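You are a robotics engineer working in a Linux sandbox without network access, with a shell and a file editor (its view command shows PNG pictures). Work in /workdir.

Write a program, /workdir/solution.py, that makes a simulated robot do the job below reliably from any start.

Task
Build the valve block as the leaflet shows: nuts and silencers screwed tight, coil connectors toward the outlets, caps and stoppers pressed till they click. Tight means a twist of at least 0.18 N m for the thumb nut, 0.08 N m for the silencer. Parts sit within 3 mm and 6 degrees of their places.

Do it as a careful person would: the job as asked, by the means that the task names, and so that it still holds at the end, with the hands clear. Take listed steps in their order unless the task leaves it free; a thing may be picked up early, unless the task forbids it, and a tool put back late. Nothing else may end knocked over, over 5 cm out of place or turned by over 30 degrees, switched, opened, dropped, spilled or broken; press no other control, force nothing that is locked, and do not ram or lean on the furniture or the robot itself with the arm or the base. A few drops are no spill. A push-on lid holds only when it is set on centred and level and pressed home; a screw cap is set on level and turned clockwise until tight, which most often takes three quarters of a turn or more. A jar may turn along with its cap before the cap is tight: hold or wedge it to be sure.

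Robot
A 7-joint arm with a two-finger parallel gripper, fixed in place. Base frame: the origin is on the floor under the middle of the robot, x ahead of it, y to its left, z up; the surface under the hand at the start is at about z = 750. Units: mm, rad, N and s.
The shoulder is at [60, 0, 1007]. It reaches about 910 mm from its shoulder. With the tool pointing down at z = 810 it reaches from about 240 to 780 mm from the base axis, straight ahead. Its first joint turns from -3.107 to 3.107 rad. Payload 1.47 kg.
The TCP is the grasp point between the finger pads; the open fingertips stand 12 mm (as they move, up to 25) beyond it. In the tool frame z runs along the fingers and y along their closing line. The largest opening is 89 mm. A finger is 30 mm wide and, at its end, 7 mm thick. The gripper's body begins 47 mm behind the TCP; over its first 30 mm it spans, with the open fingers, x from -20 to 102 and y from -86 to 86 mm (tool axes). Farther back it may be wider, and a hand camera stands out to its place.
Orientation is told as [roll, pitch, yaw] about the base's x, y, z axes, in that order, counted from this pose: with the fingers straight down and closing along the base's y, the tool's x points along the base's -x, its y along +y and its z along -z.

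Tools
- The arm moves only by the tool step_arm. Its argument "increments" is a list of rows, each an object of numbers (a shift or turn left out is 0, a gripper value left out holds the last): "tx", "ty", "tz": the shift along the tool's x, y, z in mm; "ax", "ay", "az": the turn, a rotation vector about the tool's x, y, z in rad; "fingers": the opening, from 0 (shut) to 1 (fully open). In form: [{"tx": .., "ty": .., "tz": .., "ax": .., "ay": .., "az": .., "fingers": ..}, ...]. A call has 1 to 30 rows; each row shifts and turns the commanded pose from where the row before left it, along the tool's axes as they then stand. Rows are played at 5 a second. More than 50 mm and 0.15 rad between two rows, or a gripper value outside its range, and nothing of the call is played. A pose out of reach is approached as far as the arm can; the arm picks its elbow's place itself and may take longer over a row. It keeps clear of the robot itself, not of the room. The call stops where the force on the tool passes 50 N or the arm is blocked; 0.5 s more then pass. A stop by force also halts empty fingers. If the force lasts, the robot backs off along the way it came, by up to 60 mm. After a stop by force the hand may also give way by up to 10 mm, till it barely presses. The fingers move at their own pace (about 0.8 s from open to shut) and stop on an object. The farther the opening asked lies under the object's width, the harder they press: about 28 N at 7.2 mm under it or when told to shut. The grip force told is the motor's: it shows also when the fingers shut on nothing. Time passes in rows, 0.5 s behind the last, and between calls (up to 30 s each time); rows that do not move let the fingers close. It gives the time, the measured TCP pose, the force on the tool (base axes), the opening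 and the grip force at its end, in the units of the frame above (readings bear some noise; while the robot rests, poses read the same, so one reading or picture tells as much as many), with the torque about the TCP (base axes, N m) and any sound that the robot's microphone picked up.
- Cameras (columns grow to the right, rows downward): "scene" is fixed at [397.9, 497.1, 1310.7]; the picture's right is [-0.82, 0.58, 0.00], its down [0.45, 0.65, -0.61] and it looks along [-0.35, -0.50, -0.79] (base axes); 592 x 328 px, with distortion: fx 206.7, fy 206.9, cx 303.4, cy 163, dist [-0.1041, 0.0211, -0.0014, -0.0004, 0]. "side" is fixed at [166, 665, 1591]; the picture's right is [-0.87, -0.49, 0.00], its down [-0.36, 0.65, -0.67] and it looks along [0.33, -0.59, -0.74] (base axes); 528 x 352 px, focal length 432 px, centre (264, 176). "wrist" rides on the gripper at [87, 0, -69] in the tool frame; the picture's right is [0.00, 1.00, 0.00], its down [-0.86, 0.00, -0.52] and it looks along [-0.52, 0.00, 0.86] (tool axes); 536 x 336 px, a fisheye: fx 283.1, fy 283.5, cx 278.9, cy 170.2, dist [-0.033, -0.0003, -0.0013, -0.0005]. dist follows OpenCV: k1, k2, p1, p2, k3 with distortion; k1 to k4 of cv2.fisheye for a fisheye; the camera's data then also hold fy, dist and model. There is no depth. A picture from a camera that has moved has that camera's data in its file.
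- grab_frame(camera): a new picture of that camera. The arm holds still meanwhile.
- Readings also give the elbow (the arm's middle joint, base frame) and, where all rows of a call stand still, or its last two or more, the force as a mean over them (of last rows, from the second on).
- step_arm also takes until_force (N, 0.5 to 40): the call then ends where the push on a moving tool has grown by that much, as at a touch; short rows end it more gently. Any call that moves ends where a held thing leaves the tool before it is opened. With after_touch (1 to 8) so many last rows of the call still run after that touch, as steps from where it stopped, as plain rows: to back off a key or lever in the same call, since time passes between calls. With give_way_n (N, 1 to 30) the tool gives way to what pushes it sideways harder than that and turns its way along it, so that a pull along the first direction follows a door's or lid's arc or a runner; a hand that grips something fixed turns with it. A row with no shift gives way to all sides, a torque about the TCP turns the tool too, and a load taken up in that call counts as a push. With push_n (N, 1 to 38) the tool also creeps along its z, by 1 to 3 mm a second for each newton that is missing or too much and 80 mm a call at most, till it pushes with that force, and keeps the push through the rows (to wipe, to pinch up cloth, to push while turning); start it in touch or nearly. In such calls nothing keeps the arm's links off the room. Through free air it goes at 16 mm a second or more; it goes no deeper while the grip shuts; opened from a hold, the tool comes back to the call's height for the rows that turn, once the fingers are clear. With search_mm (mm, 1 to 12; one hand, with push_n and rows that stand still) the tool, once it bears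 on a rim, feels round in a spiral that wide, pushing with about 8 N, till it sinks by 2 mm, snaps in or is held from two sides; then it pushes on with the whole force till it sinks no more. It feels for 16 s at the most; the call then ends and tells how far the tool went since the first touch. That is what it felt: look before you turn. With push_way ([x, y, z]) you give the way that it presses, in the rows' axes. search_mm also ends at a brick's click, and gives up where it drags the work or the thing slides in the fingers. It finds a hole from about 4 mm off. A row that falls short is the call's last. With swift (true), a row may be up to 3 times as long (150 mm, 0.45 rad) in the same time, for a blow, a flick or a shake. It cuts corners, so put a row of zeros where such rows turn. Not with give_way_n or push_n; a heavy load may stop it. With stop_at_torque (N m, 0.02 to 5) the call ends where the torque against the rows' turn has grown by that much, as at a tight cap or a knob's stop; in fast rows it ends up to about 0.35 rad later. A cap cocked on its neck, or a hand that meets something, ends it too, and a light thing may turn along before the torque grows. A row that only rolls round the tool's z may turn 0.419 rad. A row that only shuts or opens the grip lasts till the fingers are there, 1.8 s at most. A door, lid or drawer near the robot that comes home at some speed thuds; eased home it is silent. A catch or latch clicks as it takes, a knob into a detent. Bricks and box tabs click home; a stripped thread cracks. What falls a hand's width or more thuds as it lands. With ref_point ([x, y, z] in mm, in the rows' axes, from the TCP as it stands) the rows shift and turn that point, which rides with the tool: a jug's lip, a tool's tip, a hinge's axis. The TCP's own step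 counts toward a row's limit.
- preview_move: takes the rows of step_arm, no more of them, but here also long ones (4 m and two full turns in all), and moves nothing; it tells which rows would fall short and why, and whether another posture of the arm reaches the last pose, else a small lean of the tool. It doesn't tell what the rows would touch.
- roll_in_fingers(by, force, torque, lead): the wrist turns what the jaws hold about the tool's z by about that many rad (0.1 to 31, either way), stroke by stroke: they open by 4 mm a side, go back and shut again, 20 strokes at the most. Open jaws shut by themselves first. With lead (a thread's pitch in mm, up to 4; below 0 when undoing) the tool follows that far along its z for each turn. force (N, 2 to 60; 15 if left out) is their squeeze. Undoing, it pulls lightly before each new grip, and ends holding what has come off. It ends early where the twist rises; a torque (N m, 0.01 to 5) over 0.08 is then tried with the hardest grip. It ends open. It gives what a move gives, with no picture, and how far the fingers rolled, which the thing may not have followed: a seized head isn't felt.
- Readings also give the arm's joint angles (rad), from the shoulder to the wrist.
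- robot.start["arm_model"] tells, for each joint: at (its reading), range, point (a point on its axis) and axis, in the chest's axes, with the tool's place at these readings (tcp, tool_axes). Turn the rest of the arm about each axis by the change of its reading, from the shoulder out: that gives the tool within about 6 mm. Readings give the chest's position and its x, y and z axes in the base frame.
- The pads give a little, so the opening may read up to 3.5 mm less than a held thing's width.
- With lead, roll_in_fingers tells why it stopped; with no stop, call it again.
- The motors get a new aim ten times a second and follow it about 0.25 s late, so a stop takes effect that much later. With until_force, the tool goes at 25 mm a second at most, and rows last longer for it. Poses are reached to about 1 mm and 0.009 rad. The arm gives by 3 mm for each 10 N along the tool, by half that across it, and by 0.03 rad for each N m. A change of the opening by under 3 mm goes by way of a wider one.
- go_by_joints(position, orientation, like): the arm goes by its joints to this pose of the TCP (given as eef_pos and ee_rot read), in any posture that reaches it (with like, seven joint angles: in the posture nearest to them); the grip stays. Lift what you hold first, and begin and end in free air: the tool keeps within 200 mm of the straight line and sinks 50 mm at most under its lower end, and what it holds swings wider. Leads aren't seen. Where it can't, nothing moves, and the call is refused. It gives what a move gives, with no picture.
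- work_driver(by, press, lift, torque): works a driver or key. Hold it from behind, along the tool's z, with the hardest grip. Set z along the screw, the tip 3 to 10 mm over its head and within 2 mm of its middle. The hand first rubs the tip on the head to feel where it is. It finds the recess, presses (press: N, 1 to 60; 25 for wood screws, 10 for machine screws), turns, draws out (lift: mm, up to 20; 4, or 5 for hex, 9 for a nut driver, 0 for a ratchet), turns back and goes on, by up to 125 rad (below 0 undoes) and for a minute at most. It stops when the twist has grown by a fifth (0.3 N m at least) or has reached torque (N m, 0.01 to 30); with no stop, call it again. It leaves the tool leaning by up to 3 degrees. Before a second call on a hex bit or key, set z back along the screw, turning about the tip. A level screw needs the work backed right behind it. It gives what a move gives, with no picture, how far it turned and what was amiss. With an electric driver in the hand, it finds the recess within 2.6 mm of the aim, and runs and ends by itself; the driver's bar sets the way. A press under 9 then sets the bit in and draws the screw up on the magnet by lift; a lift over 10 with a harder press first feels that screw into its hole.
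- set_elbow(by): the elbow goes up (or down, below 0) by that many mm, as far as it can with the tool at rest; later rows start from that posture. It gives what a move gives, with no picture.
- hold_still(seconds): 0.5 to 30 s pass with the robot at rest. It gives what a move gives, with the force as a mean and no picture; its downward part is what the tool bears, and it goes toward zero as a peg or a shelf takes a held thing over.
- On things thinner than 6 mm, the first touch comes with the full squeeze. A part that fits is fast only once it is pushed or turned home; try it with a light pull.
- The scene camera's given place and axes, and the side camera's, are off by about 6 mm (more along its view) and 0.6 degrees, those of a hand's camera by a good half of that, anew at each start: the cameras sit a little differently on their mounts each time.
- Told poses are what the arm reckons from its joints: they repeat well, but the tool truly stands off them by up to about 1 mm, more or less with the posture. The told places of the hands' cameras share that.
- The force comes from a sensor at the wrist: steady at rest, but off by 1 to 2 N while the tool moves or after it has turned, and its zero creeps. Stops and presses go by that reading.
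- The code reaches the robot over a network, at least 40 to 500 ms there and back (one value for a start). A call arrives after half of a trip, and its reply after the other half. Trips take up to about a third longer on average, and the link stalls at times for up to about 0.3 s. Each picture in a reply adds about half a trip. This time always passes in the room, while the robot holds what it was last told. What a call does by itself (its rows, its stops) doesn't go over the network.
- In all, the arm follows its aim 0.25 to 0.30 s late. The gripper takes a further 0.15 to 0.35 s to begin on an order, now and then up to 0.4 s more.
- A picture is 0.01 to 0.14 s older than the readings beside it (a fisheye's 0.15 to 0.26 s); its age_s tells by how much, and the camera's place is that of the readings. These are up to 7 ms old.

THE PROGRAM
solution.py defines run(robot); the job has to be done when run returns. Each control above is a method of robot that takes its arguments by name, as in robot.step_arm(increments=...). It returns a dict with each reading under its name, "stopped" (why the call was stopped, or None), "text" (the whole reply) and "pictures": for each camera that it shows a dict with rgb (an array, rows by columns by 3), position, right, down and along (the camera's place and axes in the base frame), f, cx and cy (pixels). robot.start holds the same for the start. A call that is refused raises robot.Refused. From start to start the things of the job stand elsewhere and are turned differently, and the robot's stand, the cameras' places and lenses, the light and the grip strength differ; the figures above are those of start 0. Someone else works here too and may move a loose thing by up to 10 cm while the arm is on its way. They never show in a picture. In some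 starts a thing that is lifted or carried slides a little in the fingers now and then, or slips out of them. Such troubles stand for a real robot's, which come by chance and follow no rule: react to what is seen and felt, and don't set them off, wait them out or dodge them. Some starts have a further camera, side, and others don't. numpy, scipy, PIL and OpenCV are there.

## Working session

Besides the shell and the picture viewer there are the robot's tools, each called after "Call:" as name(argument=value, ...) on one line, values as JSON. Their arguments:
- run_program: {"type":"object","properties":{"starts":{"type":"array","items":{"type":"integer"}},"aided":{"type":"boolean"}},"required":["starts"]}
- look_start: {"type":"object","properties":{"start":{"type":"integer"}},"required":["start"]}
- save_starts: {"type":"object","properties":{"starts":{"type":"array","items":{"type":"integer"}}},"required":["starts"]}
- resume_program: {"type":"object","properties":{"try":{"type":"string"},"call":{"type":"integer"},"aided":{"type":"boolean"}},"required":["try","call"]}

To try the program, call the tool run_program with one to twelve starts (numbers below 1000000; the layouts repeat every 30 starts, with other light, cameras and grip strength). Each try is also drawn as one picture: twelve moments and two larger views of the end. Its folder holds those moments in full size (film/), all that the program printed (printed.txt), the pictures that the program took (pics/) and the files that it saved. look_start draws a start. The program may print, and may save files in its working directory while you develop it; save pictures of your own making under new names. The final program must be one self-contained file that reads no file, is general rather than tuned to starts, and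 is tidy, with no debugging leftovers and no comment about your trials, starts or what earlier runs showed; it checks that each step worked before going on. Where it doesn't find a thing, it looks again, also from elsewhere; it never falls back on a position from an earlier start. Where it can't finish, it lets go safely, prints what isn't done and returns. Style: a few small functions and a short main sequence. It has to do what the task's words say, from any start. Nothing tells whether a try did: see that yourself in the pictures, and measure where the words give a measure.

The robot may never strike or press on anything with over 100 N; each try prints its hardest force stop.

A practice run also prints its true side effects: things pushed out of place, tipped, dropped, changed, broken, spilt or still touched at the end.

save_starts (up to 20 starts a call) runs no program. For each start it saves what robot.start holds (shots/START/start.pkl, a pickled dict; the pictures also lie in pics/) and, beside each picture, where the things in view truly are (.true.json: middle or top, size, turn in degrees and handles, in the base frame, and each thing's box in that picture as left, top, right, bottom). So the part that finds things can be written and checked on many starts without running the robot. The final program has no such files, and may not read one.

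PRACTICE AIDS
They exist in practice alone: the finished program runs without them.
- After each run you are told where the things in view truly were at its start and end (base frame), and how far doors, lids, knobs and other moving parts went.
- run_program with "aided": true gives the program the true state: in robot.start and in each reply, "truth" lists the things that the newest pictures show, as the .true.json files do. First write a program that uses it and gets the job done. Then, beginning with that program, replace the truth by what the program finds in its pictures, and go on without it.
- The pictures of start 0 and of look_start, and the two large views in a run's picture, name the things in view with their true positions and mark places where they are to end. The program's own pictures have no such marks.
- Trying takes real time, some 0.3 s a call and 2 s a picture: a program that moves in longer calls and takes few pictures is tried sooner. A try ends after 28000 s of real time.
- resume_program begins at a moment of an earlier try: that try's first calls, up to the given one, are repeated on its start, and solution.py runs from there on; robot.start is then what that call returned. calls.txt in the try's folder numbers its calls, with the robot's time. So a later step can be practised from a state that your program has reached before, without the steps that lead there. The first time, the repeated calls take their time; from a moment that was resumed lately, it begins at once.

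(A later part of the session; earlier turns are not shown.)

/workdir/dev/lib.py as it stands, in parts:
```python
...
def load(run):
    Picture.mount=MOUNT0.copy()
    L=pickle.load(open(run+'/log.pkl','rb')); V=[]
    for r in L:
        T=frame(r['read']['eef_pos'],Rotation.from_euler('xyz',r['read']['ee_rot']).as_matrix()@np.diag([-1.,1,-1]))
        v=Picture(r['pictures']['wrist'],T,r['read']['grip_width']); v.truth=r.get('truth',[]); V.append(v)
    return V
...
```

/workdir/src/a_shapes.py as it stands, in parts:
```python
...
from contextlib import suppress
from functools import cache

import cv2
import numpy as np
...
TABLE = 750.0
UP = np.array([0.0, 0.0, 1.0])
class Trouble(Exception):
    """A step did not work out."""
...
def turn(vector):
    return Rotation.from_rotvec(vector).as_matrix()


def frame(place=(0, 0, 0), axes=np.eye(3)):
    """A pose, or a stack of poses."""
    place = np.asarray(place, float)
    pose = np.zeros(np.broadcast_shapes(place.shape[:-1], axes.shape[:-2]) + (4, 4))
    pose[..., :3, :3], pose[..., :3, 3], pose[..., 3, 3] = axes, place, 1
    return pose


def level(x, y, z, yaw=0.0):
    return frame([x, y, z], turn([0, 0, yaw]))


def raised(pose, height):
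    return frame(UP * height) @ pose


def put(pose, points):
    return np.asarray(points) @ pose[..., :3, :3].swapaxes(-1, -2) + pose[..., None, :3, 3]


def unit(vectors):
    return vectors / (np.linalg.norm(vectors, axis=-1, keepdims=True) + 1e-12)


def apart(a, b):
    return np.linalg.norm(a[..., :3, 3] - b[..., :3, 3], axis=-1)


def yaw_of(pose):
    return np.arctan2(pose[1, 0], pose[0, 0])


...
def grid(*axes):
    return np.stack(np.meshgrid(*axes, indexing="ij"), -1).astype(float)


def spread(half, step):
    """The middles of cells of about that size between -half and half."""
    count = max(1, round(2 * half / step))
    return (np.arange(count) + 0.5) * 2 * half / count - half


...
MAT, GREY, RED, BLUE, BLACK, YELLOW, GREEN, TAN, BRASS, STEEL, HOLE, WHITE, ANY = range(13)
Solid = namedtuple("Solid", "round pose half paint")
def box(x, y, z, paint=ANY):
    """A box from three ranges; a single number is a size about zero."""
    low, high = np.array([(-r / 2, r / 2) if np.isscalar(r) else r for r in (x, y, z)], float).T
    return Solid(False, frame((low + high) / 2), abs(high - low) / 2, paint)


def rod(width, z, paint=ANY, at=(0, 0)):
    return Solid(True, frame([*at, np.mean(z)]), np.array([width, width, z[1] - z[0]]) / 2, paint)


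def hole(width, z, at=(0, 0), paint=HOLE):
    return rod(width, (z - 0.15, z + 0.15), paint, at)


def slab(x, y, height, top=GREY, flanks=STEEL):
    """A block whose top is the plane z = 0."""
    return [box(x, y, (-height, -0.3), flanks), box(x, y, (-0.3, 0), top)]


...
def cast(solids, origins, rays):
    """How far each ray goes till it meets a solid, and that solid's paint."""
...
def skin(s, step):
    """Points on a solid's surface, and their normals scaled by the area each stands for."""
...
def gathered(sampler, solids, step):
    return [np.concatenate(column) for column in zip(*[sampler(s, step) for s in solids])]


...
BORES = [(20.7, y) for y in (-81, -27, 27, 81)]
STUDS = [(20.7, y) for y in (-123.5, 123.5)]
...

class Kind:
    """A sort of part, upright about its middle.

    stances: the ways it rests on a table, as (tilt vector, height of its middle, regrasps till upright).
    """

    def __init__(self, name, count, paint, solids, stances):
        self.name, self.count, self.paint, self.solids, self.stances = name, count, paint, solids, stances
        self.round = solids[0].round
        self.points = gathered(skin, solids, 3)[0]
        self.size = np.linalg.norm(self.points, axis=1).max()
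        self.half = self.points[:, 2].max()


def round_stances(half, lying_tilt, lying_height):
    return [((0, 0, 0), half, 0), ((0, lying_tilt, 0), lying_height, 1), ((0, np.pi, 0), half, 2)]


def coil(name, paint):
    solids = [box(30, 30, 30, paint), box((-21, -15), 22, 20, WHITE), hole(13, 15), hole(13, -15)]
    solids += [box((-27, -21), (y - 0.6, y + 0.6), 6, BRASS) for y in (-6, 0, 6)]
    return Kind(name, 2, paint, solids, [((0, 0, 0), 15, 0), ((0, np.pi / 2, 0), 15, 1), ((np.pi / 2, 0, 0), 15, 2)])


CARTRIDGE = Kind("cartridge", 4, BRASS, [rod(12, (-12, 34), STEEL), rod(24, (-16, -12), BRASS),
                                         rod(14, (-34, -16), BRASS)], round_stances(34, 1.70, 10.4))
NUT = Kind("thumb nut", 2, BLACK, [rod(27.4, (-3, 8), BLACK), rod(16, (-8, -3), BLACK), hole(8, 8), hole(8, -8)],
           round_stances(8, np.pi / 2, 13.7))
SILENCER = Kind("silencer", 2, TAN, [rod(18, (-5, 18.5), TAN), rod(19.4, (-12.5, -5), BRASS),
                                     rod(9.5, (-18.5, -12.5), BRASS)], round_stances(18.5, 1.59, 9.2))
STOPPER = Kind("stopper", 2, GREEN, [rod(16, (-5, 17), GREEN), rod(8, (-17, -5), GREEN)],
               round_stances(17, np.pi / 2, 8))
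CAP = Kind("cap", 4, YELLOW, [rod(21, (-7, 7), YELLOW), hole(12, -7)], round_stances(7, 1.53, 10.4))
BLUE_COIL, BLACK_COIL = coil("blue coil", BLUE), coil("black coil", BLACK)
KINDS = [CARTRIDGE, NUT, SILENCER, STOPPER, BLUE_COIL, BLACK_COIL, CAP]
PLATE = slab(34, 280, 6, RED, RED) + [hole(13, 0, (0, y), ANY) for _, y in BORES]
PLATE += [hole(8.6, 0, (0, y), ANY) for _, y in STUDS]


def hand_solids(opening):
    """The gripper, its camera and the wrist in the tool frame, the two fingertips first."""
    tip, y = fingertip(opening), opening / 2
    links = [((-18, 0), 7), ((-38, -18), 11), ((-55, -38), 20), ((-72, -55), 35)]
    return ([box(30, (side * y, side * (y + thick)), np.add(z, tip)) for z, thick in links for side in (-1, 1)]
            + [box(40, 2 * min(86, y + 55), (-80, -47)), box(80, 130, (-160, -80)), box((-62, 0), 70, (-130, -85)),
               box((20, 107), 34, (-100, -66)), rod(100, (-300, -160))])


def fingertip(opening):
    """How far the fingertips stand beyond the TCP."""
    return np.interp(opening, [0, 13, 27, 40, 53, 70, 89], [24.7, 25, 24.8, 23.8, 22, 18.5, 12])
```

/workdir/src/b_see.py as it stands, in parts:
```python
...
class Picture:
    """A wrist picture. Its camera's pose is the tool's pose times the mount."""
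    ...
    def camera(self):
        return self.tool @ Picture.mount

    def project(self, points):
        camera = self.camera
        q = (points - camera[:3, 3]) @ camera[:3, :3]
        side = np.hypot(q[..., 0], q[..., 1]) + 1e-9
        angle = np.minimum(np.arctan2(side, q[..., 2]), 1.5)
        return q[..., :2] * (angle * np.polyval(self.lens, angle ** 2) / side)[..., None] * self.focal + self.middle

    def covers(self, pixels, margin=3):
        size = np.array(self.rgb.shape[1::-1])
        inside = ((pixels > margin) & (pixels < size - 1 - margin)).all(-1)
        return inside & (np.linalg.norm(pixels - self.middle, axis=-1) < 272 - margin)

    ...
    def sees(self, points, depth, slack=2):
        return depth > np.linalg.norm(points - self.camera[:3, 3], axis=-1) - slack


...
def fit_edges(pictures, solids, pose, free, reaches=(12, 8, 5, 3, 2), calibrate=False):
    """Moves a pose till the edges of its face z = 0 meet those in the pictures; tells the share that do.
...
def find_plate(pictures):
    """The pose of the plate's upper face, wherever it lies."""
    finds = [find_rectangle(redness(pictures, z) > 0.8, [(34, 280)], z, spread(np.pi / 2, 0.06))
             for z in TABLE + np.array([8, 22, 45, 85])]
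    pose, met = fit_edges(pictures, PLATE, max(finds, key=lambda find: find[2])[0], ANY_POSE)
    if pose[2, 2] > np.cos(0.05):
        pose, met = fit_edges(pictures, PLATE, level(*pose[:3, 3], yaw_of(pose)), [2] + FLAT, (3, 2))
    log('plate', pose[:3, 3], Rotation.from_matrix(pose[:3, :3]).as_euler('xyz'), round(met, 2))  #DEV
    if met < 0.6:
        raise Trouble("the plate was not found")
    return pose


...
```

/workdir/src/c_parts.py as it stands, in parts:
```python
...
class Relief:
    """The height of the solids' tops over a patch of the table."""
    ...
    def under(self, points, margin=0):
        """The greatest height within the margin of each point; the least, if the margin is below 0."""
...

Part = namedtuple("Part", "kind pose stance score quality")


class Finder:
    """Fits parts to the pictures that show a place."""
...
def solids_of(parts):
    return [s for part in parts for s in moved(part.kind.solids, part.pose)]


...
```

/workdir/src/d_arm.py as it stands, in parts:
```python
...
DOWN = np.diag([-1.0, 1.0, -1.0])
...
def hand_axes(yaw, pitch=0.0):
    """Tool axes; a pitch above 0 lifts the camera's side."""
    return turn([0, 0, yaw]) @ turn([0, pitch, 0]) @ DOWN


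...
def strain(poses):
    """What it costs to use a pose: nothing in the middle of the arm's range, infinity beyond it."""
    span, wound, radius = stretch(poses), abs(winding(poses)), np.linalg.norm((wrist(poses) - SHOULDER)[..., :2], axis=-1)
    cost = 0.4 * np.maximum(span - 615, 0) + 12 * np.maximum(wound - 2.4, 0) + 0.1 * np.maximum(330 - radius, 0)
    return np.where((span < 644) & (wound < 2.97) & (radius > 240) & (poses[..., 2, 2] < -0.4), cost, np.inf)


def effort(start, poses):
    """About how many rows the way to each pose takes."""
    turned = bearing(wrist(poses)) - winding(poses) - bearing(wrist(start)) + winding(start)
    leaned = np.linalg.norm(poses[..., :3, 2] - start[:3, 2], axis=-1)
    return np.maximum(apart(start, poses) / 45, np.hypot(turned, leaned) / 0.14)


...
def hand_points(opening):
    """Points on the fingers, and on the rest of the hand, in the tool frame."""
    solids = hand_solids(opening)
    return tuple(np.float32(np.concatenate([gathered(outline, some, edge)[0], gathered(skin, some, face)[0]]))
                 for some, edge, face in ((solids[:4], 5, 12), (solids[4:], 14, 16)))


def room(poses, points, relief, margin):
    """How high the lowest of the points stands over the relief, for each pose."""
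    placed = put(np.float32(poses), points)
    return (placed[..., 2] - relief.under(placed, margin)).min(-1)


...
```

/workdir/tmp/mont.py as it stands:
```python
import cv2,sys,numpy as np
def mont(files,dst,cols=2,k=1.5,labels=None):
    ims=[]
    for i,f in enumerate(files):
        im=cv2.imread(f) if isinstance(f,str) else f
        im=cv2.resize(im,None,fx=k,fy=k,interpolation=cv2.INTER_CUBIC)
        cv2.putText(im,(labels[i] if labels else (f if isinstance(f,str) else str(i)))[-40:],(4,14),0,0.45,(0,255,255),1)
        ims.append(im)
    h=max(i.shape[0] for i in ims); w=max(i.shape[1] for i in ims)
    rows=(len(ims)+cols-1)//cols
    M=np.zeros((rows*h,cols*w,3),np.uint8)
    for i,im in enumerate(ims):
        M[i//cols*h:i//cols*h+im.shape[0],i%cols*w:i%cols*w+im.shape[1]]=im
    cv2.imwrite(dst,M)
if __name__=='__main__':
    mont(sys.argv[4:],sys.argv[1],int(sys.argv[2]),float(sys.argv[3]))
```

```bash
cd /workdir; cut -c1-330 runs/007_start0/log.txt | sed -e 's/cmd-meas[^|]*//' | tail -45; echo ======; cut -c1-400 runs/008_start0/log.txt | sed -e 's/cmd-meas[^|]*//' | tail -50
```

```text
grip [738.1, 155.8, 814.9] [0.004, -0.004, 0.001] F [-0.2, 0.1, 0.1] T [0.01, -0.01, -0.01] w 12.0 28.2 | None {'mean force': [-0.12, 0.08, -0.08]}
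go [738.2, 156.0, 854.7] [0.004, -0.002, 0.001] F [-0.2, -0.2, -1.0] T [0.02, -0.03, 0.0] w 12.0 28.3 | None {}
TRUTH valve cartridge [739.0, 156.0, 824.0] 25.0 1 [790.0, 858.0]
go [737.9, 155.9, 919.8] [0.004, -0.002, 0.001] F [-0.2, 0.0, -0.4] T [-0.02, -0.02, 0.01] w 12.0 27.7 | None {}
go [564.5, -26.2, 851.7] [0.0, 0.0, 0.0] F [0.1, -0.2, -0.5] T [0.02, 0.01, 0.01] w 12.0 27.4 | None {}
insert [565.3, -26.4, 829.1] [0.0, 0.0, 0.002] F [0.6, -0.3, 0.7] T [-0.04, -0.04, 0.0] w 12.0 28.3 | stopped in row 9: the force on the tool changed by as much as was asked; the commanded pose now lies on the row's line, as far along as the tool got {'stopped in row 9': "the force on the tool changed b
still [565.1, -26.3, 829.2] [-0.002, -0.004, 0.0] F [2.1, -1.2, -0.2] T [-0.06, -0.13, 0.01] w 12.0 27.6 | None {'mean force': [1.42, -0.86, 0.01]}
search [563.9, -25.4, 828.8] [-0.01, -0.005, 0.002] F [-0.2, -5.0, 9.9] T [-0.22, 0.09, 0.01] w 12.0 28.0 | None {'mean force': [0.92, -0.61, 7.51], 'the tool went since the first touch': [-1.6, 0.9, -0.6]}
TRUTH valve cartridge [565.0, -26.0, 798.0] 36.0 3 [764.0, 833.0]
push25 [566.1, -25.9, 811.1] [-0.007, -0.013, 0.002] F [0.5, -5.9, 15.8] T [0.0, 0.05, 0.0] w 12.0 27.9 | None {'mean force': [-1.48, -5.27, 16.95]}
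still [566.1, -25.9, 811.1] [-0.005, -0.012, 0.002] F [0.5, -6.2, 15.6] T [0.01, 0.04, 0.01] w 12.0 28.0 | None {'mean force': [0.42, -6.07, 15.56]}
grip [565.9, -26.0, 811.0] [-0.007, -0.012, 0.001] F [-0.1, 0.0, -0.1] T [-0.01, -0.02, 0.0] w 29.6 0.0 | None {'mean force': [0.13, -0.29, 0.33]}
go [561.6, -21.9, 851.5] [0.002, 0.0, 0.01] F [-0.2, 0.2, -0.1] T [-0.02, -0.04, 0.0] w 29.6 0.0 | None {}
TRUTH valve cartridge [566.0, -27.0, 798.0] 36.0 0 [764.0, 832.0]
go [561.4, -21.7, 919.5] [0.002, -0.002, 0.01] F [0.0, -0.2, -0.3] T [0.02, 0.01, 0.0] w 29.6 0.0 | None {}
go [761.4, 371.9, 848.1] [0.0, -0.599, 0.45] F [-0.2, -0.1, -0.4] T [0.03, -0.06, 0.01] w 29.6 0.1 | None {}
go [788.0, 383.1, 808.4] [0.0, -0.599, 0.45] F [-0.1, 0.1, 0.1] T [0.0, -0.01, 0.0] w 29.6 0.0 | None {}
grip [787.9, 383.2, 807.9] [0.0, -0.599, 0.45] F [-0.2, 0.0, 0.0] T [0.01, -0.01, 0.0] w 11.6 28.9 | None {'mean force': [-0.24, 0.05, 0.04]}
go [787.5, 383.2, 848.3] [0.002, -0.599, 0.45] F [-0.3, 0.0, -0.9] T [0.02, -0.06, 0.0] w 11.6 27.8 | None {}
TRUTH valve cartridge [787.0, 382.0, 824.0] 80.0 0 [790.0, 858.0]
go [787.0, 384.0, 919.4] [0.002, -0.597, 0.45] F [0.1, 0.0, -0.8] T [0.03, 0.0, 0.01] w 11.6 28.1 | None {}
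go [566.4, -81.1, 845.4] [0.0, -0.6, 0.45] F [-0.2, 0.1, -0.3] T [-0.03, -0.02, -0.01] w 11.6 27.7 | None {}
insert [566.6, -81.0, 822.9] [0.002, -0.602, 0.448] F [0.7, 1.0, 0.3] T [0.04, -0.03, -0.02] w 11.6 27.8 | stopped in row 9: the force on the tool changed by as much as was asked; the commanded pose now lies on the row's line, as far along as the tool got {'stopped in row 9': "the force on the tool chan
still [566.5, -81.1, 823.0] [0.002, -0.604, 0.449] F [2.0, 1.8, -0.1] T [0.08, -0.06, 0.0] w 11.6 27.6 | None {'mean force': [1.54, 1.46, -0.08]}
search [567.8, -81.7, 823.0] [0.02, -0.595, 0.461] F [0.0, 1.5, 0.3] T [0.04, 0.02, -0.02] w 11.6 27.7 | stopped in row 10: it sank and bears again, or is held from two sides; the commanded pose is now the measured one {'mean force': [-0.29, 1.45, 6.94], 'the tool went since the first touch': [1.6, -0.5
TRUTH valve cartridge [566.0, -82.0, 798.0] 81.0 1 [764.0, 832.0]
push25 [568.7, -80.3, 819.4] [0.007, -0.606, 0.471] F [-6.3, 0.7, 23.0] T [-0.06, 0.1, -0.03] w 11.6 27.6 | None {'mean force': [-6.12, 0.47, 19.79]}
still [568.7, -80.3, 819.4] [0.007, -0.606, 0.471] F [-6.2, 0.8, 23.1] T [-0.07, 0.12, -0.05] w 11.6 27.7 | None {'mean force': [-6.24, 0.73, 23.03]}
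grip [568.6, -80.3, 818.4] [0.012, -0.593, 0.468] F [0.0, 0.1, -0.2] T [0.01, 0.0, -0.01] w 30.4 0.0 | None {'mean force': [0.01, 0.04, 0.0]}
go [547.9, -95.5, 839.7] [0.012, -0.595, 0.457] F [-0.1, 0.1, 0.0] T [-0.02, -0.01, -0.02] w 30.4 0.1 | None {'out of reach, approached as far as the arm can': 'row 2 (row 2: joint 7 at its end (1 is at the shoulder); short by 8.0 mm and 0.017 rad)'}
TRUTH valve cartridge [566.0, -82.0, 798.0] 80.0 0 [764.0, 832.0]
go [548.1, -95.6, 920.7] [0.012, -0.593, 0.457] F [0.1, -0.1, -0.2] T [0.03, 0.0, -0.01] w 30.4 0.1 | None {}
go [652.1, 5.5, 829.7] [-0.002, -0.003, -1.714] F [0.3, -0.2, -0.2] T [0.04, 0.06, -0.03] w 50.4 0.1 | None {}
go [652.0, 5.1, 787.3] [0.0, -0.004, -1.712] F [0.6, -0.2, -0.1] T [0.03, 0.1, -0.03] w 50.4 0.0 | None {}
grip [651.9, 5.4, 787.5] [0.0, -0.002, -1.712] F [-0.1, 0.1, -0.1] T [0.03, 0.06, 0.01] w 34.0 27.6 | None {'mean force': [0.05, 0.0, -0.15]}
go [651.5, 5.4, 817.0] [-0.002, -0.004, -1.712] F [0.6, 0.0, -1.8] T [0.01, 0.09, -0.03] w 34.0 27.0 | None {}
go [651.9, 5.1, 919.5] [-0.002, -0.002, -1.712] F [0.2, 0.0, -1.9] T [0.0, 0.03, -0.02] w 34.0 27.6 | None {}
go [566.3, 0.2, 863.9] [0.0, 0.0, -1.578] F [0.4, 0.0, -1.6] T [0.02, 0.08, -0.02] w 34.0 27.8 | None {}
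TRUTH retaining plate [566.0, 0.0, 845.0] -90.0 0 [842.0, 848.0]
plate1 [566.4, 0.2, 838.4] [0.0, 0.0, -1.578] F [0.0, 0.0, -1.6] T [0.0, 0.01, 0.0] w 34.0 28.2 | None {}
still [566.4, 0.0, 838.6] [0.0, 0.0, -1.576] F [-0.1, 0.3, -1.6] T [-0.04, 0.02, 0.0] w 34.0 27.7 | None {'mean force': [-0.11, 0.09, -1.61]}
TRUTH retaining plate [566.0, 0.0, 820.0] -90.0 0 [817.0, 823.0]
plate2 [566.5, 0.5, 807.8] [0.0, 0.0, -1.578] F [0.3, 0.1, -0.2] T [0.05, -0.02, -0.03] w 34.0 27.7 | stopped in row 13: the force on the tool changed by as much as was asked; the commanded pose now lies on the row's line, as far along as the tool got {'stopped in row 13': "the force on the tool chan
still [566.5, 0.4, 807.8] [0.0, 0.0, -1.578] F [0.2, 0.2, 0.2] T [-0.13, -0.01, 0.0] w 34.0 27.6 | None {'mean force': [0.26, 0.15, 0.11]}
TRUTH retaining plate [566.0, 0.0, 789.0] -90.0 0 [786.0, 792.0]
======
roll [565.0, 124.2, 817.7] [-0.019, -0.012, 2.515] F [0.3, 0.0, -0.1] T [-0.01, 0.05, -0.01] w 41.2 0.0 | the twist at the wrist rose to the torque asked for {'fingers rolled': 14.713, 'strokes': 7}
0]]
fingers rolled: 14.713
strokes: 7
stopped: the twist at the wrist rose to the torque asked for
TRUTH thumb nut [566.0, 124.0, 800.0] -126.0 0 [792.0, 808.0]
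grip [744.3, 296.6, 793.0] [0.009, -0.402, 0.196] F [0.5, 0.2, 0.5] T [0.0, 0.07, 0.0] w 18.0 28.1 |  
touch [511.0, 107.0, 822.6] [0.005, -0.403, 0.197] F [0.6, 0.1, -0.4] T [0.03, 0.03, 0.02] w 18.0 27.6 | stopped in row 4: the force on the tool changed by as much a 
TRUTH thumb nut [566.0, 124.0, 800.0] -126.0 0 [792.0, 808.0]
grip [511.2, 105.6, 822.4] [0.005, -0.403, 0.197] F [0.0, -0.1, -0.1] T [0.02, 0.0, 0.0] w 33.6 0.1 |  
TRUTH thumb nut [566.0, 124.0, 800.0] -126.0 0 [792.0, 808.0]
grip [514.6, 106.6, 870.3] [0.099, -0.241, -0.548] F [-0.2, 0.1, 0.0] T [-0.01, -0.04, 0.0] w 0.0 22.3 |  
still [514.6, 106.5, 870.3] [0.099, -0.241, -0.548] F [-0.1, 0.0, 0.1] T [-0.01, -0.02, 0.0] w 0.0 23.1 |  
roll [514.6, 106.5, 870.3] [0.099, -0.241, -0.548] F [-0.1, -0.1, -0.1] T [0.0, -0.03, 0.01] w 0.0 22.8 | the jaws are shut, and hold nothing {'fingers rolled': 0.0, 'strokes': 0}
TRUTH thumb nut [566.0, 124.0, 800.0] -126.0 0 [792.0, 808.0]
roll [514.6, 106.5, 870.3] [0.099, -0.241, -0.548] F [-0.2, -0.1, -0.1] T [0.01, -0.03, 0.01] w 0.0 22.4 | the jaws are shut, and hold nothing {'fingers rolled': 0.0, 'strokes': 0}
TRUTH thumb nut [566.0, 124.0, 800.0] -126.0 0 [792.0, 808.0]
grip [511.2, 115.0, 878.3] [0.091, -0.23, -0.537] F [-0.2, 0.2, -0.1] T [-0.02, -0.05, 0.01] w 0.0 22.6 |  
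touch [511.5, 115.1, 855.2] [0.091, -0.229, -0.536] F [0.0, 0.0, 0.1] T [0.01, -0.01, 0.01] w 0.0 22.8 |  
TRUTH valve cartridge [566.0, 27.0, 798.0] -101.0 0 [764.0, 832.0]
press [511.4, 115.0, 853.6] [0.091, -0.23, -0.538] F [0.0, 0.2, 0.1] T [-0.03, 0.01, -0.01] w 0.0 23.1 |  
press [511.8, 114.9, 852.6] [0.091, -0.23, -0.538] F [-0.2, 0.0, 0.1] T [0.01, -0.03, -0.01] w 0.0 23.0 |  
press [511.7, 115.1, 850.3] [0.091, -0.23, -0.538] F [-0.1, 0.1, 0.1] T [-0.01, -0.02, -0.01] w 0.0 22.9 |  
press [511.7, 114.8, 849.3] [0.091, -0.23, -0.538] F [-0.3, 0.0, 0.2] T [-0.01, -0.04, 0.0] w 0.0 23.5 |  
press [511.7, 115.2, 847.1] [0.091, -0.23, -0.538] F [-0.1, 0.0, 0.2] T [0.0, -0.04, 0.01] w 0.0 22.5 |  
press [511.7, 114.9, 846.1] [0.091, -0.23, -0.538] F [-0.1, 0.2, 0.1] T [-0.03, -0.01, 0.01] w 0.0 22.5 |  
TRUTH valve cartridge [566.0, 27.0, 798.0] -101.0 0 [764.0, 832.0]
grip [511.7, 114.6, 850.9] [0.091, -0.231, -0.536] F [-0.2, 0.1, 0.0] T [-0.02, -0.03, -0.01] w 30.0 0.1 |  
grip [511.7, 114.8, 875.8] [0.091, -0.23, -0.537] F [-0.1, 0.2, -0.1] T [-0.03, -0.02, -0.02] w 0.0 22.4 |  
press top [511.5, 114.9, 850.9] [0.091, -0.23, -0.537] F [0.0, -0.1, 0.0] T [0.01, 0.0, 0.03] w 0.0 23.0 |  
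TRUTH valve cartridge [566.0, 27.0, 798.0] -101.0 0 [764.0, 832.0]
grip [613.2, -324.9, 800.2] [0.002, -0.002, -0.696] F [-0.7, -0.8, 0.5] T [0.02, 0.01, 0.03] w 30.0 27.8 |  
touch [567.2, -80.9, 866.3] [0.0, 0.002, -0.002] F [-0.3, -0.1, 0.2] T [0.02, 0.02, -0.01] w 30.0 27.8 | stopped in row 3: the force on the tool changed by as much a 
TRUTH valve cartridge [566.0, -81.0, 798.0] 80.0 0 [764.0, 832.0]
grip [567.3, -80.9, 866.3] [0.0, 0.002, 0.0] F [0.1, -0.2, -0.1] T [0.03, 0.03, -0.02] w 40.4 0.1 |  
TRUTH valve cartridge [566.0, -81.0, 798.0] 80.0 0 [764.0, 832.0]
grip [606.6, -210.6, 794.3] [0.0, -0.002, -0.497] F [0.1, 0.2, 0.1] T [-0.02, 0.02, 0.0] w 20.4 28.4 |  
touch [566.2, -80.5, 850.6] [0.0, -0.002, 0.0] F [-0.2, 0.2, 0.7] T [-0.02, 0.0, 0.0] w 20.4 28.1 | stopped in row 5: the force on the tool changed by as much a {'heard': 'snap'}
TRUTH coil cap [566.0, -81.0, 830.0] -36.0 0 [823.0, 837.0]
press [566.2, -80.6, 850.6] [-0.002, -0.004, 0.0] F [0.1, 0.0, 2.6] T [0.01, 0.01, 0.0] w 20.4 28.3 |  
press [566.2, -80.6, 850.6] [-0.002, -0.004, 0.0] F [-0.6, 0.3, 4.5] T [0.03, 0.04, 0.01] w 20.4 27.5 |  
press [566.2, -80.6, 850.6] [-0.002, -0.004, 0.0] F [-1.7, 0.8, 7.7] T [0.03, 0.06, 0.01] w 20.4 27.5 |  
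press [566.3, -80.6, 850.6] [-0.002, -0.004, 0.0] F [-2.1, 1.1, 9.4] T [0.06, 0.09, 0.01] w 20.4 28.1 |  
press [566.4, -80.6, 850.6] [-0.002, -0.006, 0.0] F [-3.1, 1.5, 12.6] T [0.07, 0.1, 0.02] w 20.4 28.0 |  
press [566.6, -80.7, 850.6] [-0.002, -0.007, 0.0] F [-3.3, 1.8, 14.3] T [0.05, 0.11, 0.02] w 20.4 28.0 |  
TRUTH coil cap [566.0, -81.0, 830.0] -36.0 0 [823.0, 837.0]
grip [566.1, -80.6, 850.5] [-0.002, -0.009, -0.002] F [0.1, 0.0, 0.0] T [0.01, 0.02, 0.0] w 33.6 0.0 |  
grip [566.2, -80.5, 872.5] [-0.002, -0.009, -0.002] F [0.2, 0.0, 0.0] T [0.01, 0.03, 0.0] w 0.0 23.0 |  
press top [566.6, -80.7, 860.4] [-0.004, -0.01, -0.002] F [-5.9, 3.2, 22.0] T [0.09, 0.3, -0.02] w 0.0 22.5 |  
TRUTH coil cap [566.0, -82.0, 830.0] -36.0 0 [823.0, 837.0]
```

```bash
cd /workdir; cp -r src tmp/src_v0; python3 - <<'E'
import re
s=open('src/a_shapes.py').read()
old=s[s.index('class Kind:'):s.index('def hand_solids')]
new='''class Kind:
    """A sort of part, upright; the fingers grip its first solid.

    stances: the ways it rests on a table, as (tilt vector, height of its origin, regrasps till upright).
    tips: the height of the fingertips on it when it is fitted.
    """

    def __init__(self, name, paint, solids, stances, tips, jaws=((0, 0, 0),), flip=None):
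        self.name, self.paint, self.solids, self.stances, self.tips = name, paint, solids, stances, tips
        self.round, self.width = solids[0].round, 2 * solids[0].half.min(where=[True, True, False], initial=99)
        self.jaws = turn(jaws)
        self.symmetries = frame(axes=turn(np.outer(np.arange(48) * np.pi / 24, UP) if self.round else [(0, 0, 0), flip]))
        self.points = gathered(skin, solids, 3)[0]
        self.size = np.linalg.norm(self.points, axis=1).max()


def round_stances(half, lying_tilt, lying_height):
    return [((0, 0, 0), half, 0), ((0, lying_tilt, 0), lying_height, 1), ((0, np.pi, 0), half, 2)]


def coil(name, paint):
    solids = [box(30, 30, 30, paint), box((-21, -15), 22, 20, WHITE), hole(13, 15), hole(13, -15)]
    solids += [box((-27, -21), (y - 0.6, y + 0.6), 6, BRASS) for y in (-6, 0, 6)]
    stances = [((0, 0, 0), 15, 0), ((0, np.pi / 2, 0), 15, 1), ((np.pi / 2, 0, 0), 15, 2)]
    return Kind(name, paint, solids, stances, 0, [(0, 0, 0), (np.pi / 2, 0, 0)], (np.pi, 0, 0))


CARTRIDGE = Kind("cartridge", BRASS, [rod(12, (-12, 34), STEEL), rod(24, (-16, -12), BRASS),
                                      rod(14, (-34, -16), BRASS)], round_stances(34, 1.70, 10.4), 9)
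NUT = Kind("thumb nut", BLACK, [rod(27.4, (-3, 8), BLACK), rod(16, (-8, -3), BLACK), hole(8, 8), hole(8, -8)],
           round_stances(8, np.pi / 2, 13.7), -3.5)
SILENCER = Kind("silencer", TAN, [rod(18, (-5, 18.5), TAN), rod(19.4, (-12.5, -5), BRASS),
                                  rod(9.5, (-18.5, -12.5), BRASS)], round_stances(18.5, 1.59, 9.2), 0)
STOPPER = Kind("stopper", GREEN, [rod(16, (-5, 17), GREEN), rod(8, (-17, -5), GREEN)],
               round_stances(17, np.pi / 2, 8), 0)
CAP = Kind("cap", YELLOW, [rod(21, (-7, 7), YELLOW), hole(12, -7)], round_stances(7, 1.53, 10.4), -4.5)
BLUE_COIL, BLACK_COIL = coil("blue coil", BLUE), coil("black coil", BLACK)
KINDS = [CARTRIDGE, NUT, SILENCER, STOPPER, BLUE_COIL, BLACK_COIL, CAP]
PLATE = Kind("plate", RED, slab(34, 280, 6, RED, RED) + [hole(13, 0, (0, y), ANY) for _, y in BORES]
             + [hole(8.6, 0, (0, y), ANY) for _, y in STUDS], [((0, 0, 0), 6, 0)], -7, [(0, 0, np.pi / 2)], (0, 0, np.pi))


'''
s=s.replace(old,new)
open('src/a_shapes.py','w').write(s)
s=open('src/b_see.py').read()
s=s.replace("fit_edges(pictures, PLATE, ","fit_edges(pictures, PLATE.solids, ")
s=s.replace('''    """The pose of the plate's upper face, wherever it lies."""''','''    """The plate, wherever it lies."""''')
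s=s.replace('''    if pose[2, 2] > np.cos(0.05):
''','''    flat = pose[2, 2] > np.cos(0.05)
    if flat:
''')
s=s.replace('''        raise Trouble("the plate was not found")
    return pose''','''        raise Trouble("the plate was not found")
    return Part(PLATE, pose, 0 if flat else None, met, met)''')
open('src/b_see.py','w').write(s)
s=open('src/c_parts.py').read()
s=s.replace('''Part = namedtuple("Part", "kind pose stance score quality")


''','')
open('src/c_parts.py','w').write(s)
s=open('src/a_shapes.py').read()
s=s.replace('''def round_stances(''','''Part = namedtuple("Part", "kind pose stance score quality", defaults=(0, 0, 1))


def round_stances(''')
open('src/a_shapes.py','w').write(s)
E
grep -n "\.half\b" src/*.py | grep kind; grep -n "\.count" src/*.py
cat > src/f_grasp.py <<'E'


# ---------------------------------------------------------------- choosing grasps

Holds = namedtuple("Holds", "poses cost direct detour rest")
Grasp = namedtuple("Grasp", "cost pose hold opening rest")
GAPS = [(6, 4, 0), (4.5, 2, 6), (3, 1, 16), (2, 0, 35)]  # room beside the part, margin to other things, cost


def lean_cost(tools):
    return 12 * np.arccos(np.clip(-tools[..., 2, 2], -1, 1)) ** 2 + 30 * abs(tools[..., 2, 1])


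def pad_contacts(kind, jaws, pitch):
    """Tool poses of one direction, in a part's frame, whose pads meet its first solid alone, and their costs."""
    body, axes, tip = kind.solids[0], jaws @ hand_axes(0, pitch), fingertip(kind.width)
    half = abs(body.half @ jaws) * [not kind.round, 0, 1]
    touched = put(body.pose, grid(spread(half[0], 3), [0], spread(half[2], 1.5)).reshape(-1, 3) @ jaws.T) @ axes
    wider = np.concatenate([skin(s, 4)[0] for s in kind.solids if s is body or s.round and s.half[0] > kind.width / 2])
    wider = wider[len(skin(body, 4)[0]):] @ axes
    shifts = grid(np.arange(-33, 34, 1.5), [0], tip + kind.tips + np.arange(-45, 30, 1.5)).reshape(-1, 1, 3)
    x, _, z = np.moveaxis(touched + shifts, -1, 0)
    inside = np.clip(np.minimum(15 - abs(x), np.minimum(tip - 1.5 - z, z - tip + 30)) / 3, 0, 1)
    firm = inside.mean(1) * 2 * np.linalg.norm(half)
    aside = abs((inside * x).sum(1) / (inside.sum(1) + 1e-9)) + 0.3 * abs(x.mean(1))
    x, _, z = np.moveaxis(wider + shifts, -1, 0)
    good = (firm > 2.5) & ~((abs(x) < 18) & (z < tip + 3)).any(1) & ((kind.points @ axes)[:, 2].min() + shifts[:, 0, 2] > -35)
    return frame(-shifts[good, 0] @ axes.T, axes), 120 / np.minimum(firm[good], 18) + 0.5 * aside[good]


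def hanging(kind, tools, floor=0):
    """How high above its rest a part has to be let go so that the hand stays off the floor."""
    fingers, body = hand_points(round(kind.width + 10))
    lowest = [(points @ tools.reshape(-1, 4, 4)[0, 2, :3]).min() + tools[..., 2, 3] - floor for points in (fingers, body)]
    return np.maximum(np.maximum(1.5 - lowest[0], 9 - lowest[1]), 0)


@cache
def holds(kind):
    """For each direction of the hand on a part: its holds, which of them can fit it, and the best detour."""
    tables = []
    for jaws, pitch in product(kind.jaws, np.radians(np.arange(-180, 180, 10))):
        poses, cost = pad_contacts(kind, jaws, pitch)
        if not len(poses):
            continue
        detours, direct = [(np.full(len(poses), np.inf), None)], np.zeros(len(poses), bool)
        for (tilt, height, regrasps), symmetry in product(kind.stances, kind.symmetries[::24 if kind.round else 1]):
            rest = frame(UP * height, turn(tilt)) @ symmetry
            tools = rest @ poses
            if abs(tools[0, 2, 1]) < 0.01 and tools[0, 2, 2] < -0.45:
                drop = hanging(kind, tools)
                detours.append((np.where(drop < 9, 50 * (1 + regrasps) + 0.4 * height * drop + lean_cost(tools), np.inf), rest))
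                tips = tools[:, 2, 3] - height - fingertip(kind.width)
                aside = np.linalg.norm(tools[:, :2, 3], axis=1)
                direct |= ((regrasps == 0) & (tools[0, 2, 2] < -0.999) & (tips > kind.tips - 0.1)
                           & (aside < (0.1 if kind in SCREWS else 9.1)))
        detour, rest = min(detours, key=lambda option: (option[0] + cost).min())
        tables.append(Holds(poses, cost, direct, detour, rest))
    return tables


def alike_poses(part):
    """The poses that mean the same for a part; one of a round part's has its y level."""
    pose = part.pose
    if part.kind.round:
        side = unit(np.cross(UP, pose[:3, 2]) + [0, 1e-6, 0])
        pose = frame(pose[:3, 3], np.c_[np.cross(side, pose[:3, 2]), side, pose[:3, 2]])
    return pose @ part.kind.symmetries


def backed(tool, distance):
    """The tool drawn back, as nearly upward as the plane between its fingers allows."""
    return frame(distance * unit(UP - tool[2, 1] * tool[:3, 1])) @ tool


def clear_hold(kind, pose, table, cost, relief, limit):
    """The cheapest hold of a table, under a limit, that the hand can get to: its cost, index and opening."""
    best = (limit, None, None)
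    for gap, margin, tightness in GAPS:
        some = np.flatnonzero(cost + tightness < best[0])
        if not len(some):
            break
        fingers, body = hand_points(round(kind.width + 2 * gap))
        tools = pose @ table.poses[some]
        ways = [(backed(tools[0], d) - tools[0]) for d in ((0, 12, 30) if abs(tools[0, 2, 1]) > 0.03 else (0,))]
        clear = np.min([room(tools + way, fingers, relief, margin) for way in ways], 0)
        total = np.where(clear > 1.2, cost[some] + tightness + 3 * np.maximum(4 - clear, 0), np.inf)
        first = tools[total.argmin()]
        total[room(first, body, relief, margin + 3) + tools[:, 2, 3] - first[2, 3] < 6] = np.inf
        total += strain(tools)
        if total.min() < best[0]:
            best = (total.min(), some[total.argmin()], kind.width + 2 * gap)
    return best


def plan_grasp(part, slot, relief, start, failed=()):
    """The best grasp on a part: one to fit it with (rest is None), or one that leads to a better rest."""
    kind, tables, poses = part.kind, holds(part.kind), alike_poses(part)
    firsts = np.array([table.poses[table.cost.argmin()] for table in tables])
    tools = poses[:, None] @ firsts
    at_slot = strain(slot @ kind.symmetries[:, None] @ firsts).min(0)
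    costs = [t.cost + np.where(t.direct, np.minimum(t.detour, s), t.detour) for t, s in zip(tables, at_slot)]
    turning = lean_cost(tools) + 0.2 * effort(start, tools) + sum(50 * likeness(tools, other) for other in failed)
    bounds = turning + [cost.min() for cost in costs] + strain(frame(-12 * unit(tools[..., :3, 3] * [1, 1, 0])) @ tools)
    best = Grasp(np.inf, None, None, None, None)
    for i, j in zip(*np.unravel_index(bounds.argsort(None), bounds.shape)):
        if bounds[i, j] >= best.cost:
            break
        cost, index, opening = clear_hold(kind, poses[i], tables[j], costs[j] + turning[i, j], relief, best.cost)
        if index is not None:
            direct = tables[j].direct[index] and at_slot[j] < tables[j].detour[index]
            best = Grasp(cost, poses[i], tables[j].poses[index], opening, None if direct else tables[j].rest)
    return best


def likeness(poses, other):
    """From 1 for the same pose to 0 for quite another."""
    differ = np.linalg.norm(poses[..., :3, :3] - other[:3, :3], axis=(-1, -2)) / 0.5 + apart(poses, other) / 60
    return np.exp(-differ ** 2)


def plan_rest(kind, rest, hold, slot, solids, start, failed=()):
    """Where on the mat to rest a held part so that it is easy to grasp next: the part's pose."""
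    relief = Relief(solids, (520, slot[1, 3]), (480, 800), 2)
    spots = grid(np.arange(350, 700, 20), slot[1, 3] + np.arange(-440, 441, 20), [TABLE]).reshape(-1, 1, 3)
    free = sum(relief.under(spots, margin) <= TABLE for margin in (24, 36, 48, 60))
    poses = frame(spots, turn(np.outer(spread(np.pi, 0.4), UP))) @ rest
    tools = raised(poses @ hold, hanging(kind, rest @ hold))
    cost = strain(tools) + 0.3 * effort(start, tools) - 8 * free + sum(50 * likeness(tools, other) for other in failed)
    cost += 0.06 * abs(np.linalg.norm(spots[..., :2], axis=-1) - 530) + 0.01 * apart(poses, slot)
    options, (fingers, body) = [], hand_points(round(kind.width + 10))
    for index in zip(*np.unravel_index(cost.argsort(None), cost.shape)):
        if cost[index] == np.inf or len(options) == 8:
            break
        pose, tool = poses[index], tools[index]
        if (all(likeness(pose, other) < 0.3 for _, other in options) and room(pose, kind.points, relief, 16) > -1
                and room(tool, fingers, relief, 8) > 1 and room(tool, body, relief, 8) > 8):
            options.append((cost[index] + plan_grasp(Part(kind, pose), slot, relief, tool, failed).cost, pose))
    if not options:
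        raise Trouble(f"there is no room to rest a {kind.name}")
    return min(options, key=lambda option: option[0])[1]
E
python3 - <<'E'
s=open('/workdir/src/a_shapes.py').read()
s=s.replace("from functools import cache\n","from functools import cache\nfrom itertools import product\n")
s=s.replace('''

def hand_solids''','''SCREWS = {NUT: (1.25, 0.25), SILENCER: (0.91, 0.12)}  # lead in mm, torque in N m


def hand_solids''')
open('/workdir/src/a_shapes.py','w').write(s)
s=open('/workdir/src/d_arm.py').read()
old=s[s.index("    solids = hand_solids(opening)\n    return tuple"):s.index("def room(")]
s=s.replace(old,'''    solids = hand_solids(opening)
    body = np.concatenate([gathered(outline, solids[4:], 14)[0], gathered(skin, solids[4:], 16)[0]])
    corners = [put(s.pose, grid(*[(-1, 1)] * 3).reshape(-1, 3) * s.half) for s in solids[:4]]
    return np.float32(np.concatenate([gathered(outline, solids[:4], 7)[0], *corners])), np.float32(body)


''')
open('/workdir/src/d_arm.py','w').write(s)
E
cat > tmp/g1.py <<'E'
exec(open('/workdir/dev/lib.py').read())
def scene_of(f):
    d=pickle.load(open(f,'rb')); K={k.name:k for k in KINDS+[PLATE]}
    loose=[Part(K[p[0]],*p[1:]) for p in d['loose']]
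    return [Solid(*s) for s in d['fixed']],d['block'],d.get('plate'),loose
def desc(t): return f"lean {np.degrees(np.arccos(min(1,-t[2,2]))):.0f}{'up' if t[2,0]>0.01 else 'dn'} roll {np.degrees(np.arcsin(t[2,1])):.0f}"
if __name__=='__main__':
  t=time.time()
  for k in KINDS+[PLATE]: print(k.name,k.width,len(holds(k)),sum(len(h.poses) for h in holds(k)),sum(h.direct.sum() for h in holds(k)),round(time.time()-t,1))
  for f in sorted(glob.glob('/workdir/runs/01[34]_start*/s0.pkl')):
    fixed,block,plate,loose=scene_of(f); n=int(f.split('start')[1].split('/')[0]); loose.append(Part(PLATE,plate))
    order=[CARTRIDGE,PLATE,NUT,SILENCER,STOPPER,BLUE_COIL,BLACK_COIL,CAP]
    loose.sort(key=lambda p:(order.index(p.kind),p.stance!=0)); start=frame([550,0,900],hand_axes(np.pi)); slot=block@level(20,27,25); t0=time.time(); nd=0
    for i,p in enumerate(loose):
        solids=fixed+solids_of(loose[i+1:]); t=time.time(); out=''; q=p
        for step in range(4):
            g=plan_grasp(q,slot,Relief(solids,q.pose[:3,3],330,1),start)
            if g.hold is None: out+=' NONE'; break
            tool=g.pose@g.hold
            out+=f" | c{g.cost:.0f} gap{(g.opening-p.kind.width)/2} {desc(tool)}"
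            if g.rest is None: break
            pose=plan_rest(p.kind,g.rest,g.hold,slot,solids,tool); q=Part(p.kind,pose)
            out+=f" -> {pose[:2,3].round()} {desc(pose@g.hold)} drop {hanging(p.kind,g.rest@g.hold):.1f}"
        if p.stance!=0 or 'NONE' in out or (step==0 and g.cost>35) or 'gap6' not in out.split('->')[0] and step or step>1: print(n%30,p.kind.name,p.pose[:3,3].round(),'st',p.stance,out,f'{time.time()-t:.1f}s')
        nd+=step
    print(n%30,'regrasps',nd,round(time.time()-t0,1),'s')
E
python3 tmp/g1.py
```

```text
cartridge 12.0 31 10105 182 0.4
thumb nut 27.4 36 14143 4 0.4
silencer 18.0 29 4149 9 0.6
stopper 16.0 36 19900 104 0.7
blue coil 30.0 72 72652 182 2.1
black coil 30.0 72 72652 182 3.8
cap 21.0 36 15400 52 3.8
plate 34.0 14 7025 39 5.0
12 silencer [662.  45. 759.] st 1  NONE 1.0s
12 black coil [ 732. -221.  766.] st None  | c13 gap6.0 lean 8dn roll 1 0.1s
12 cap [ 632. -206.  757.] st 0  | c41 gap6.0 lean 0dn roll 0 0.1s
12 regrasps 4 2.9 s
11 blue coil [ 454. -228.  765.] st 2  | c131 gap4.5 lean 30dn roll 0 -> [ 370. -384.] lean 60up roll 0 drop 0.0 | c74 gap6.0 lean 40dn roll 0 -> [ 370. -384.] lean 50up roll 0 drop 0.0 | c10 gap6.0 lean 0dn roll 0 0.5s
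11 black coil [ 459. -392.  771.] st None  | c17 gap6.0 lean 40up roll 2 0.0s
11 black coil [ 760. -365.  765.] st 2  | c125 gap6.0 lean 50up roll -0 -> [ 390. -364.] lean 40dn roll 0 drop 0.0 | c75 gap6.0 lean 50up roll 0 -> [ 370. -384.] lean 40dn roll 0 drop 0.0 | c11 gap6.0 lean 0dn roll 0 0.5s
11 regrasps 6 2.2 s
14 cartridge [426. 169. 760.] st 1  | c96 gap6.0 lean 57up roll 0 -> [430. 317.] lean 40dn roll 0 drop 0.0 | c8 gap6.0 lean 0dn roll 0 0.4s
14 silencer [617.  41. 759.] st 1  NONE 1.1s
14 blue coil [ 650. -352.  765.] st 2  | c163 gap6.0 lean 0dn roll 0 -> [430. 297.] lean 0dn roll -0 drop 0.0 | c124 gap6.0 lean 40dn roll -0 -> [430. 317.] lean 50up roll 0 drop 0.0 | c74 gap6.0 lean 40dn roll 0 -> [430. 317.] lean 50up roll 0 drop 0.0 | c10 gap6.0 lean 0dn roll 0 0.9s
14 blue coil [ 496. -127.  765.] st 1  | c75 gap6.0 lean 30dn roll -0 -> [430. 297.] lean 60up roll 0 drop 0.0 | c9 gap6.0 lean 0dn roll 0 0.3s
14 regrasps 7 3.7 s
18 cartridge [627. 159. 760.] st 1  | c123 gap4.5 lean 13up roll 0 -> [410. 327.] lean 13up roll 0 drop 0.0 | c100 gap6.0 lean 37dn roll 0 -> [410. 327.] lean 60up roll 0 drop 0.0 | c8 gap6.0 lean 0dn roll 0 3.5s
18 cartridge [455. 154. 760.] st 1  | c109 gap6.0 lean 3dn roll 0 -> [410. 327.] lean 3dn roll 0 drop 0.0 | c96 gap6.0 lean 57up roll 0 -> [410. 327.] lean 40dn roll 0 drop 0.0 | c8 gap6.0 lean 0dn roll 0 2.3s
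18 stopper [682. 177. 758.] st 1  | c109 gap6.0 lean 0dn roll 0 -> [410. 327.] lean 0dn roll 0 drop 0.0 | c97 gap6.0 lean 30dn roll 0 -> [410. 327.] lean 60up roll 0 drop 0.0 | c10 gap6.0 lean 0dn roll 0 3.1s
18 black coil [ 613. -154.  765.] st 2  | c158 gap6.0 lean 0dn roll 0 -> [ 370. -373.] lean 0dn roll 0 drop 0.0 | c125 gap6.0 lean 50up roll 0 -> [ 370. -373.] lean 40dn roll 0 drop 0.0 | c74 gap6.0 lean 40dn roll 0 -> [ 370. -373.] lean 50up roll 0 drop 0.0 | c10 gap6.0 lean 0dn roll 0 0.9s
18 regrasps 10 10.7 s
20 cartridge [764. 176. 760.] st 1  | c117 gap6.0 lean 13up roll 0 -> [450. 257.] lean 13up roll 0 drop 0.0 | c99 gap6.0 lean 47up roll 0 -> [450. 257.] lean 50dn roll 0 drop 0.0 | c8 gap6.0 lean 0dn roll 0 3.5s
20 blue coil [ 568. -220.  768.] st None  | c35 gap4.5 lean 13up roll -0 0.1s
20 cap [ 674. -473.  760.] st 1  | c131 gap6.0 lean 22up roll 0 -> [ 410. -343.] lean 22up roll 0 drop 0.0 | c110 gap6.0 lean 2up roll 0 -> [ 410. -343.] lean 2up roll 0 drop 0.0 | c110 gap6.0 lean 2up roll 0 -> [ 410. -343.] lean 2up roll 0 drop 0.0 | c110 gap6.0 lean 2up roll 0 -> [ 410. -343.] lean 2up roll 0 drop 0.0 3.7s
20 regrasps 7 8.7 s
25 silencer [498. 206. 759.] st 1  | c118 gap6.0 lean 1up roll 0 -> [390. 357.] lean 1up roll 0 drop 0.0 | c94 gap6.0 lean 61up roll 0 -> [390. 357.] lean 30dn roll 0 drop 0.0 | c10 gap6.0 lean 0dn roll 0 1.2s
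25 blue coil [ 407. -193.  774.] st None  | c144 gap6.0 lean 66up roll 21 -> [410. 337.] lean 40dn roll 0 drop 0.0 | c75 gap6.0 lean 50up roll 0 -> [410. 337.] lean 40dn roll 0 drop 0.0 | c10 gap6.0 lean 0dn roll 0 0.7s
25 regrasps 6 3.2 s
26 black coil [ 588. -592.  781.] st 0  NONE 0.0s
26 black coil [ 710. -537.  765.] st 0  NONE 0.0s
26 cap [ 542. -376.  757.] st 0  | c40 gap6.0 lean 0dn roll 0 0.1s
26 regrasps 2 1.4 s
1 black coil [ 591. -162.  778.] st None  | c159 gap2.0 lean 27dn roll 26 -> [ 410. -332.] lean 0dn roll 0 drop 0.0 | c10 gap6.0 lean 0dn roll 0 0.8s
1 regrasps 3 1.9 s
2 cartridge [556. 213. 775.] st None  | c35 gap4.5 lean 54up roll 0 0.1s
2 silencer [667.  94. 761.] st None  | c111 gap6.0 lean 10up roll 0 -> [450. 277.] lean 1dn roll 0 drop 0.0 | c99 gap6.0 lean 51up roll 0 -> [490. 197.] lean 40dn roll 0 drop 0.0 | c9 gap6.0 lean 0dn roll 0 2.4s
2 regrasps 6 4.1 s
3 cartridge [553. 163. 775.] st None  | c31 gap6.0 lean 53up roll 6 0.1s
3 cap [ 630. -172.  760.] st 1  | c136 gap3.0 lean 8dn roll 0 -> [ 490. -154.] lean 8dn roll 0 drop 0.0 | c111 gap6.0 lean 2up roll 0 -> [ 490. -154.] lean 2up roll 0 drop 0.0 | c111 gap6.0 lean 2up roll 0 -> [ 490. -154.] lean 2up roll 0 drop 0.0 | c111 gap6.0 lean 2up roll 0 -> [ 490. -154.] lean 2up roll 0 drop 0.0 5.6s
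3 regrasps 6 7.0 s
4 blue coil [ 606. -369.  771.] st None  | c23 gap4.5 lean 34up roll 0 0.1s
4 cap [ 680. -378.  757.] st 0  | c52 gap3.0 lean 0dn roll -0 0.1s
4 regrasps 2 1.7 s
7 silencer [584. 180. 767.] st None  | c72 gap6.0 lean 24up roll -4 -> [470. 247.] lean 10dn roll 0 drop 0.0 | c9 gap6.0 lean 0dn roll 0 0.3s
7 blue coil [ 745. -151.  765.] st 1  | c75 gap6.0 lean 40dn roll 0 -> [470. 247.] lean 50up roll 0 drop 0.0 | c10 gap6.0 lean 0dn roll 0 0.3s
7 regrasps 6 2.9 s
9 regrasps 5 2.0 s
```

```bash
cd /workdir; cat > tmp/g2.py <<'E'
exec(open('/workdir/tmp/g1.py').read().split("if __name__")[0])
def pics(run):
    f=open(run+'/pics.pkl','rb'); V=[]
    while True:
        try: r=pickle.load(f)
        except EOFError: break
        T=frame(r['read']['eef_pos'],Rotation.from_euler('xyz',r['read']['ee_rot']).as_matrix()@DOWN)
        v=Picture(r['pictures']['wrist'],T,r['read']['grip_width']); v.truth=r['truth'] or []; v.clock=r['read']['clock']; V.append(v); Picture.mount,Picture.grey=r['mount'],r['grey']
    return V
def crop(v,place,solids=(),mm=55,out=300):
    p=v.project(np.array(place,float)); k=283/np.linalg.norm(v.camera[:3,3]-place); s=out/(2*mm*k)
    M=np.array([[s,0,out/2-s*p[0]],[0,s,out/2-s*p[1]]]); im=cv2.warpAffine((255*(v.rgb[...,::-1]/255.)**0.75).astype(np.uint8),M,(out,out),flags=cv2.INTER_CUBIC)
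    if len(solids):
        X,_=gathered(outline,solids,2); d=cast(solids,v.camera[:3,3],unit(X-v.camera[:3,3]))[0]; X=X[v.sees(X,d,1)]
        for q in (v.project(X)@M[:,:2].T+M[:,2]).round().astype(int):
            if 0<=q[0]<out and 0<=q[1]<out: im[q[1],q[0]]=(255,0,255)
    return im
if __name__=='__main__':
  ims=[];lab=[]
  for run,pl in (('013_start72',(662,45,759)),('014_start74',(617,41,759)),('014_start91',(591,-162,778)),('014_start85',(407,-193,774))):
    V=pics('/workdir/runs/'+run); fixed,block,plate,loose=scene_of(f'/workdir/runs/{run}/s0.pkl'); p=min(loose,key=lambda p:np.linalg.norm(p.pose[:3,3]-pl)); print(run,p.kind.name,p.pose[:3].round(2).tolist(),block[:3,3],plate[:3,3],yaw_of(plate))
    V=[v for v in V if v.covers(v.project(np.array(pl,float)),30)]; V.sort(key=lambda v:np.linalg.norm(v.camera[:3,3]-pl))
    for v in V[:4]: ims.append(crop(v,p.pose[:3,3],solids_of([p]))); lab.append(run[4:])
  mont(ims,'/workdir/tmp/a.png',4,1,lab)
E
python3 tmp/g2.py
```

```text
013_start72 silencer [[0.05, 0.01, -1.0, 661.82], [1.0, -0.08, 0.05, 44.6], [-0.08, -1.0, -0.02, 759.2]] [595.04 -50.03 782.  ] [710.22 -50.62 772.33] -0.0033548358836616014
014_start74 silencer [[0.05, 0.21, -0.98, 616.75], [-0.12, -0.97, -0.21, 41.08], [-0.99, 0.13, -0.02, 759.2]] [544.95  50.03 782.  ] [668.45  10.64 772.44] 0.20077892503412625
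014_start91 black coil [[0.96, 0.29, -0.03, 591.04], [0.25, -0.85, -0.46, -161.84], [-0.16, 0.43, -0.89, 777.62]] [545.59   0.48 782.  ] [660.93   0.81 772.44] 0.0010815323078916224
014_start85 blue coil [[0.67, 0.42, -0.61, 407.4], [0.71, -0.1, 0.7, -192.59], [0.23, -0.9, -0.36, 774.16]] [544.72  49.57 782.  ] [695.37  13.92 771.85] -0.3527562251140296
```

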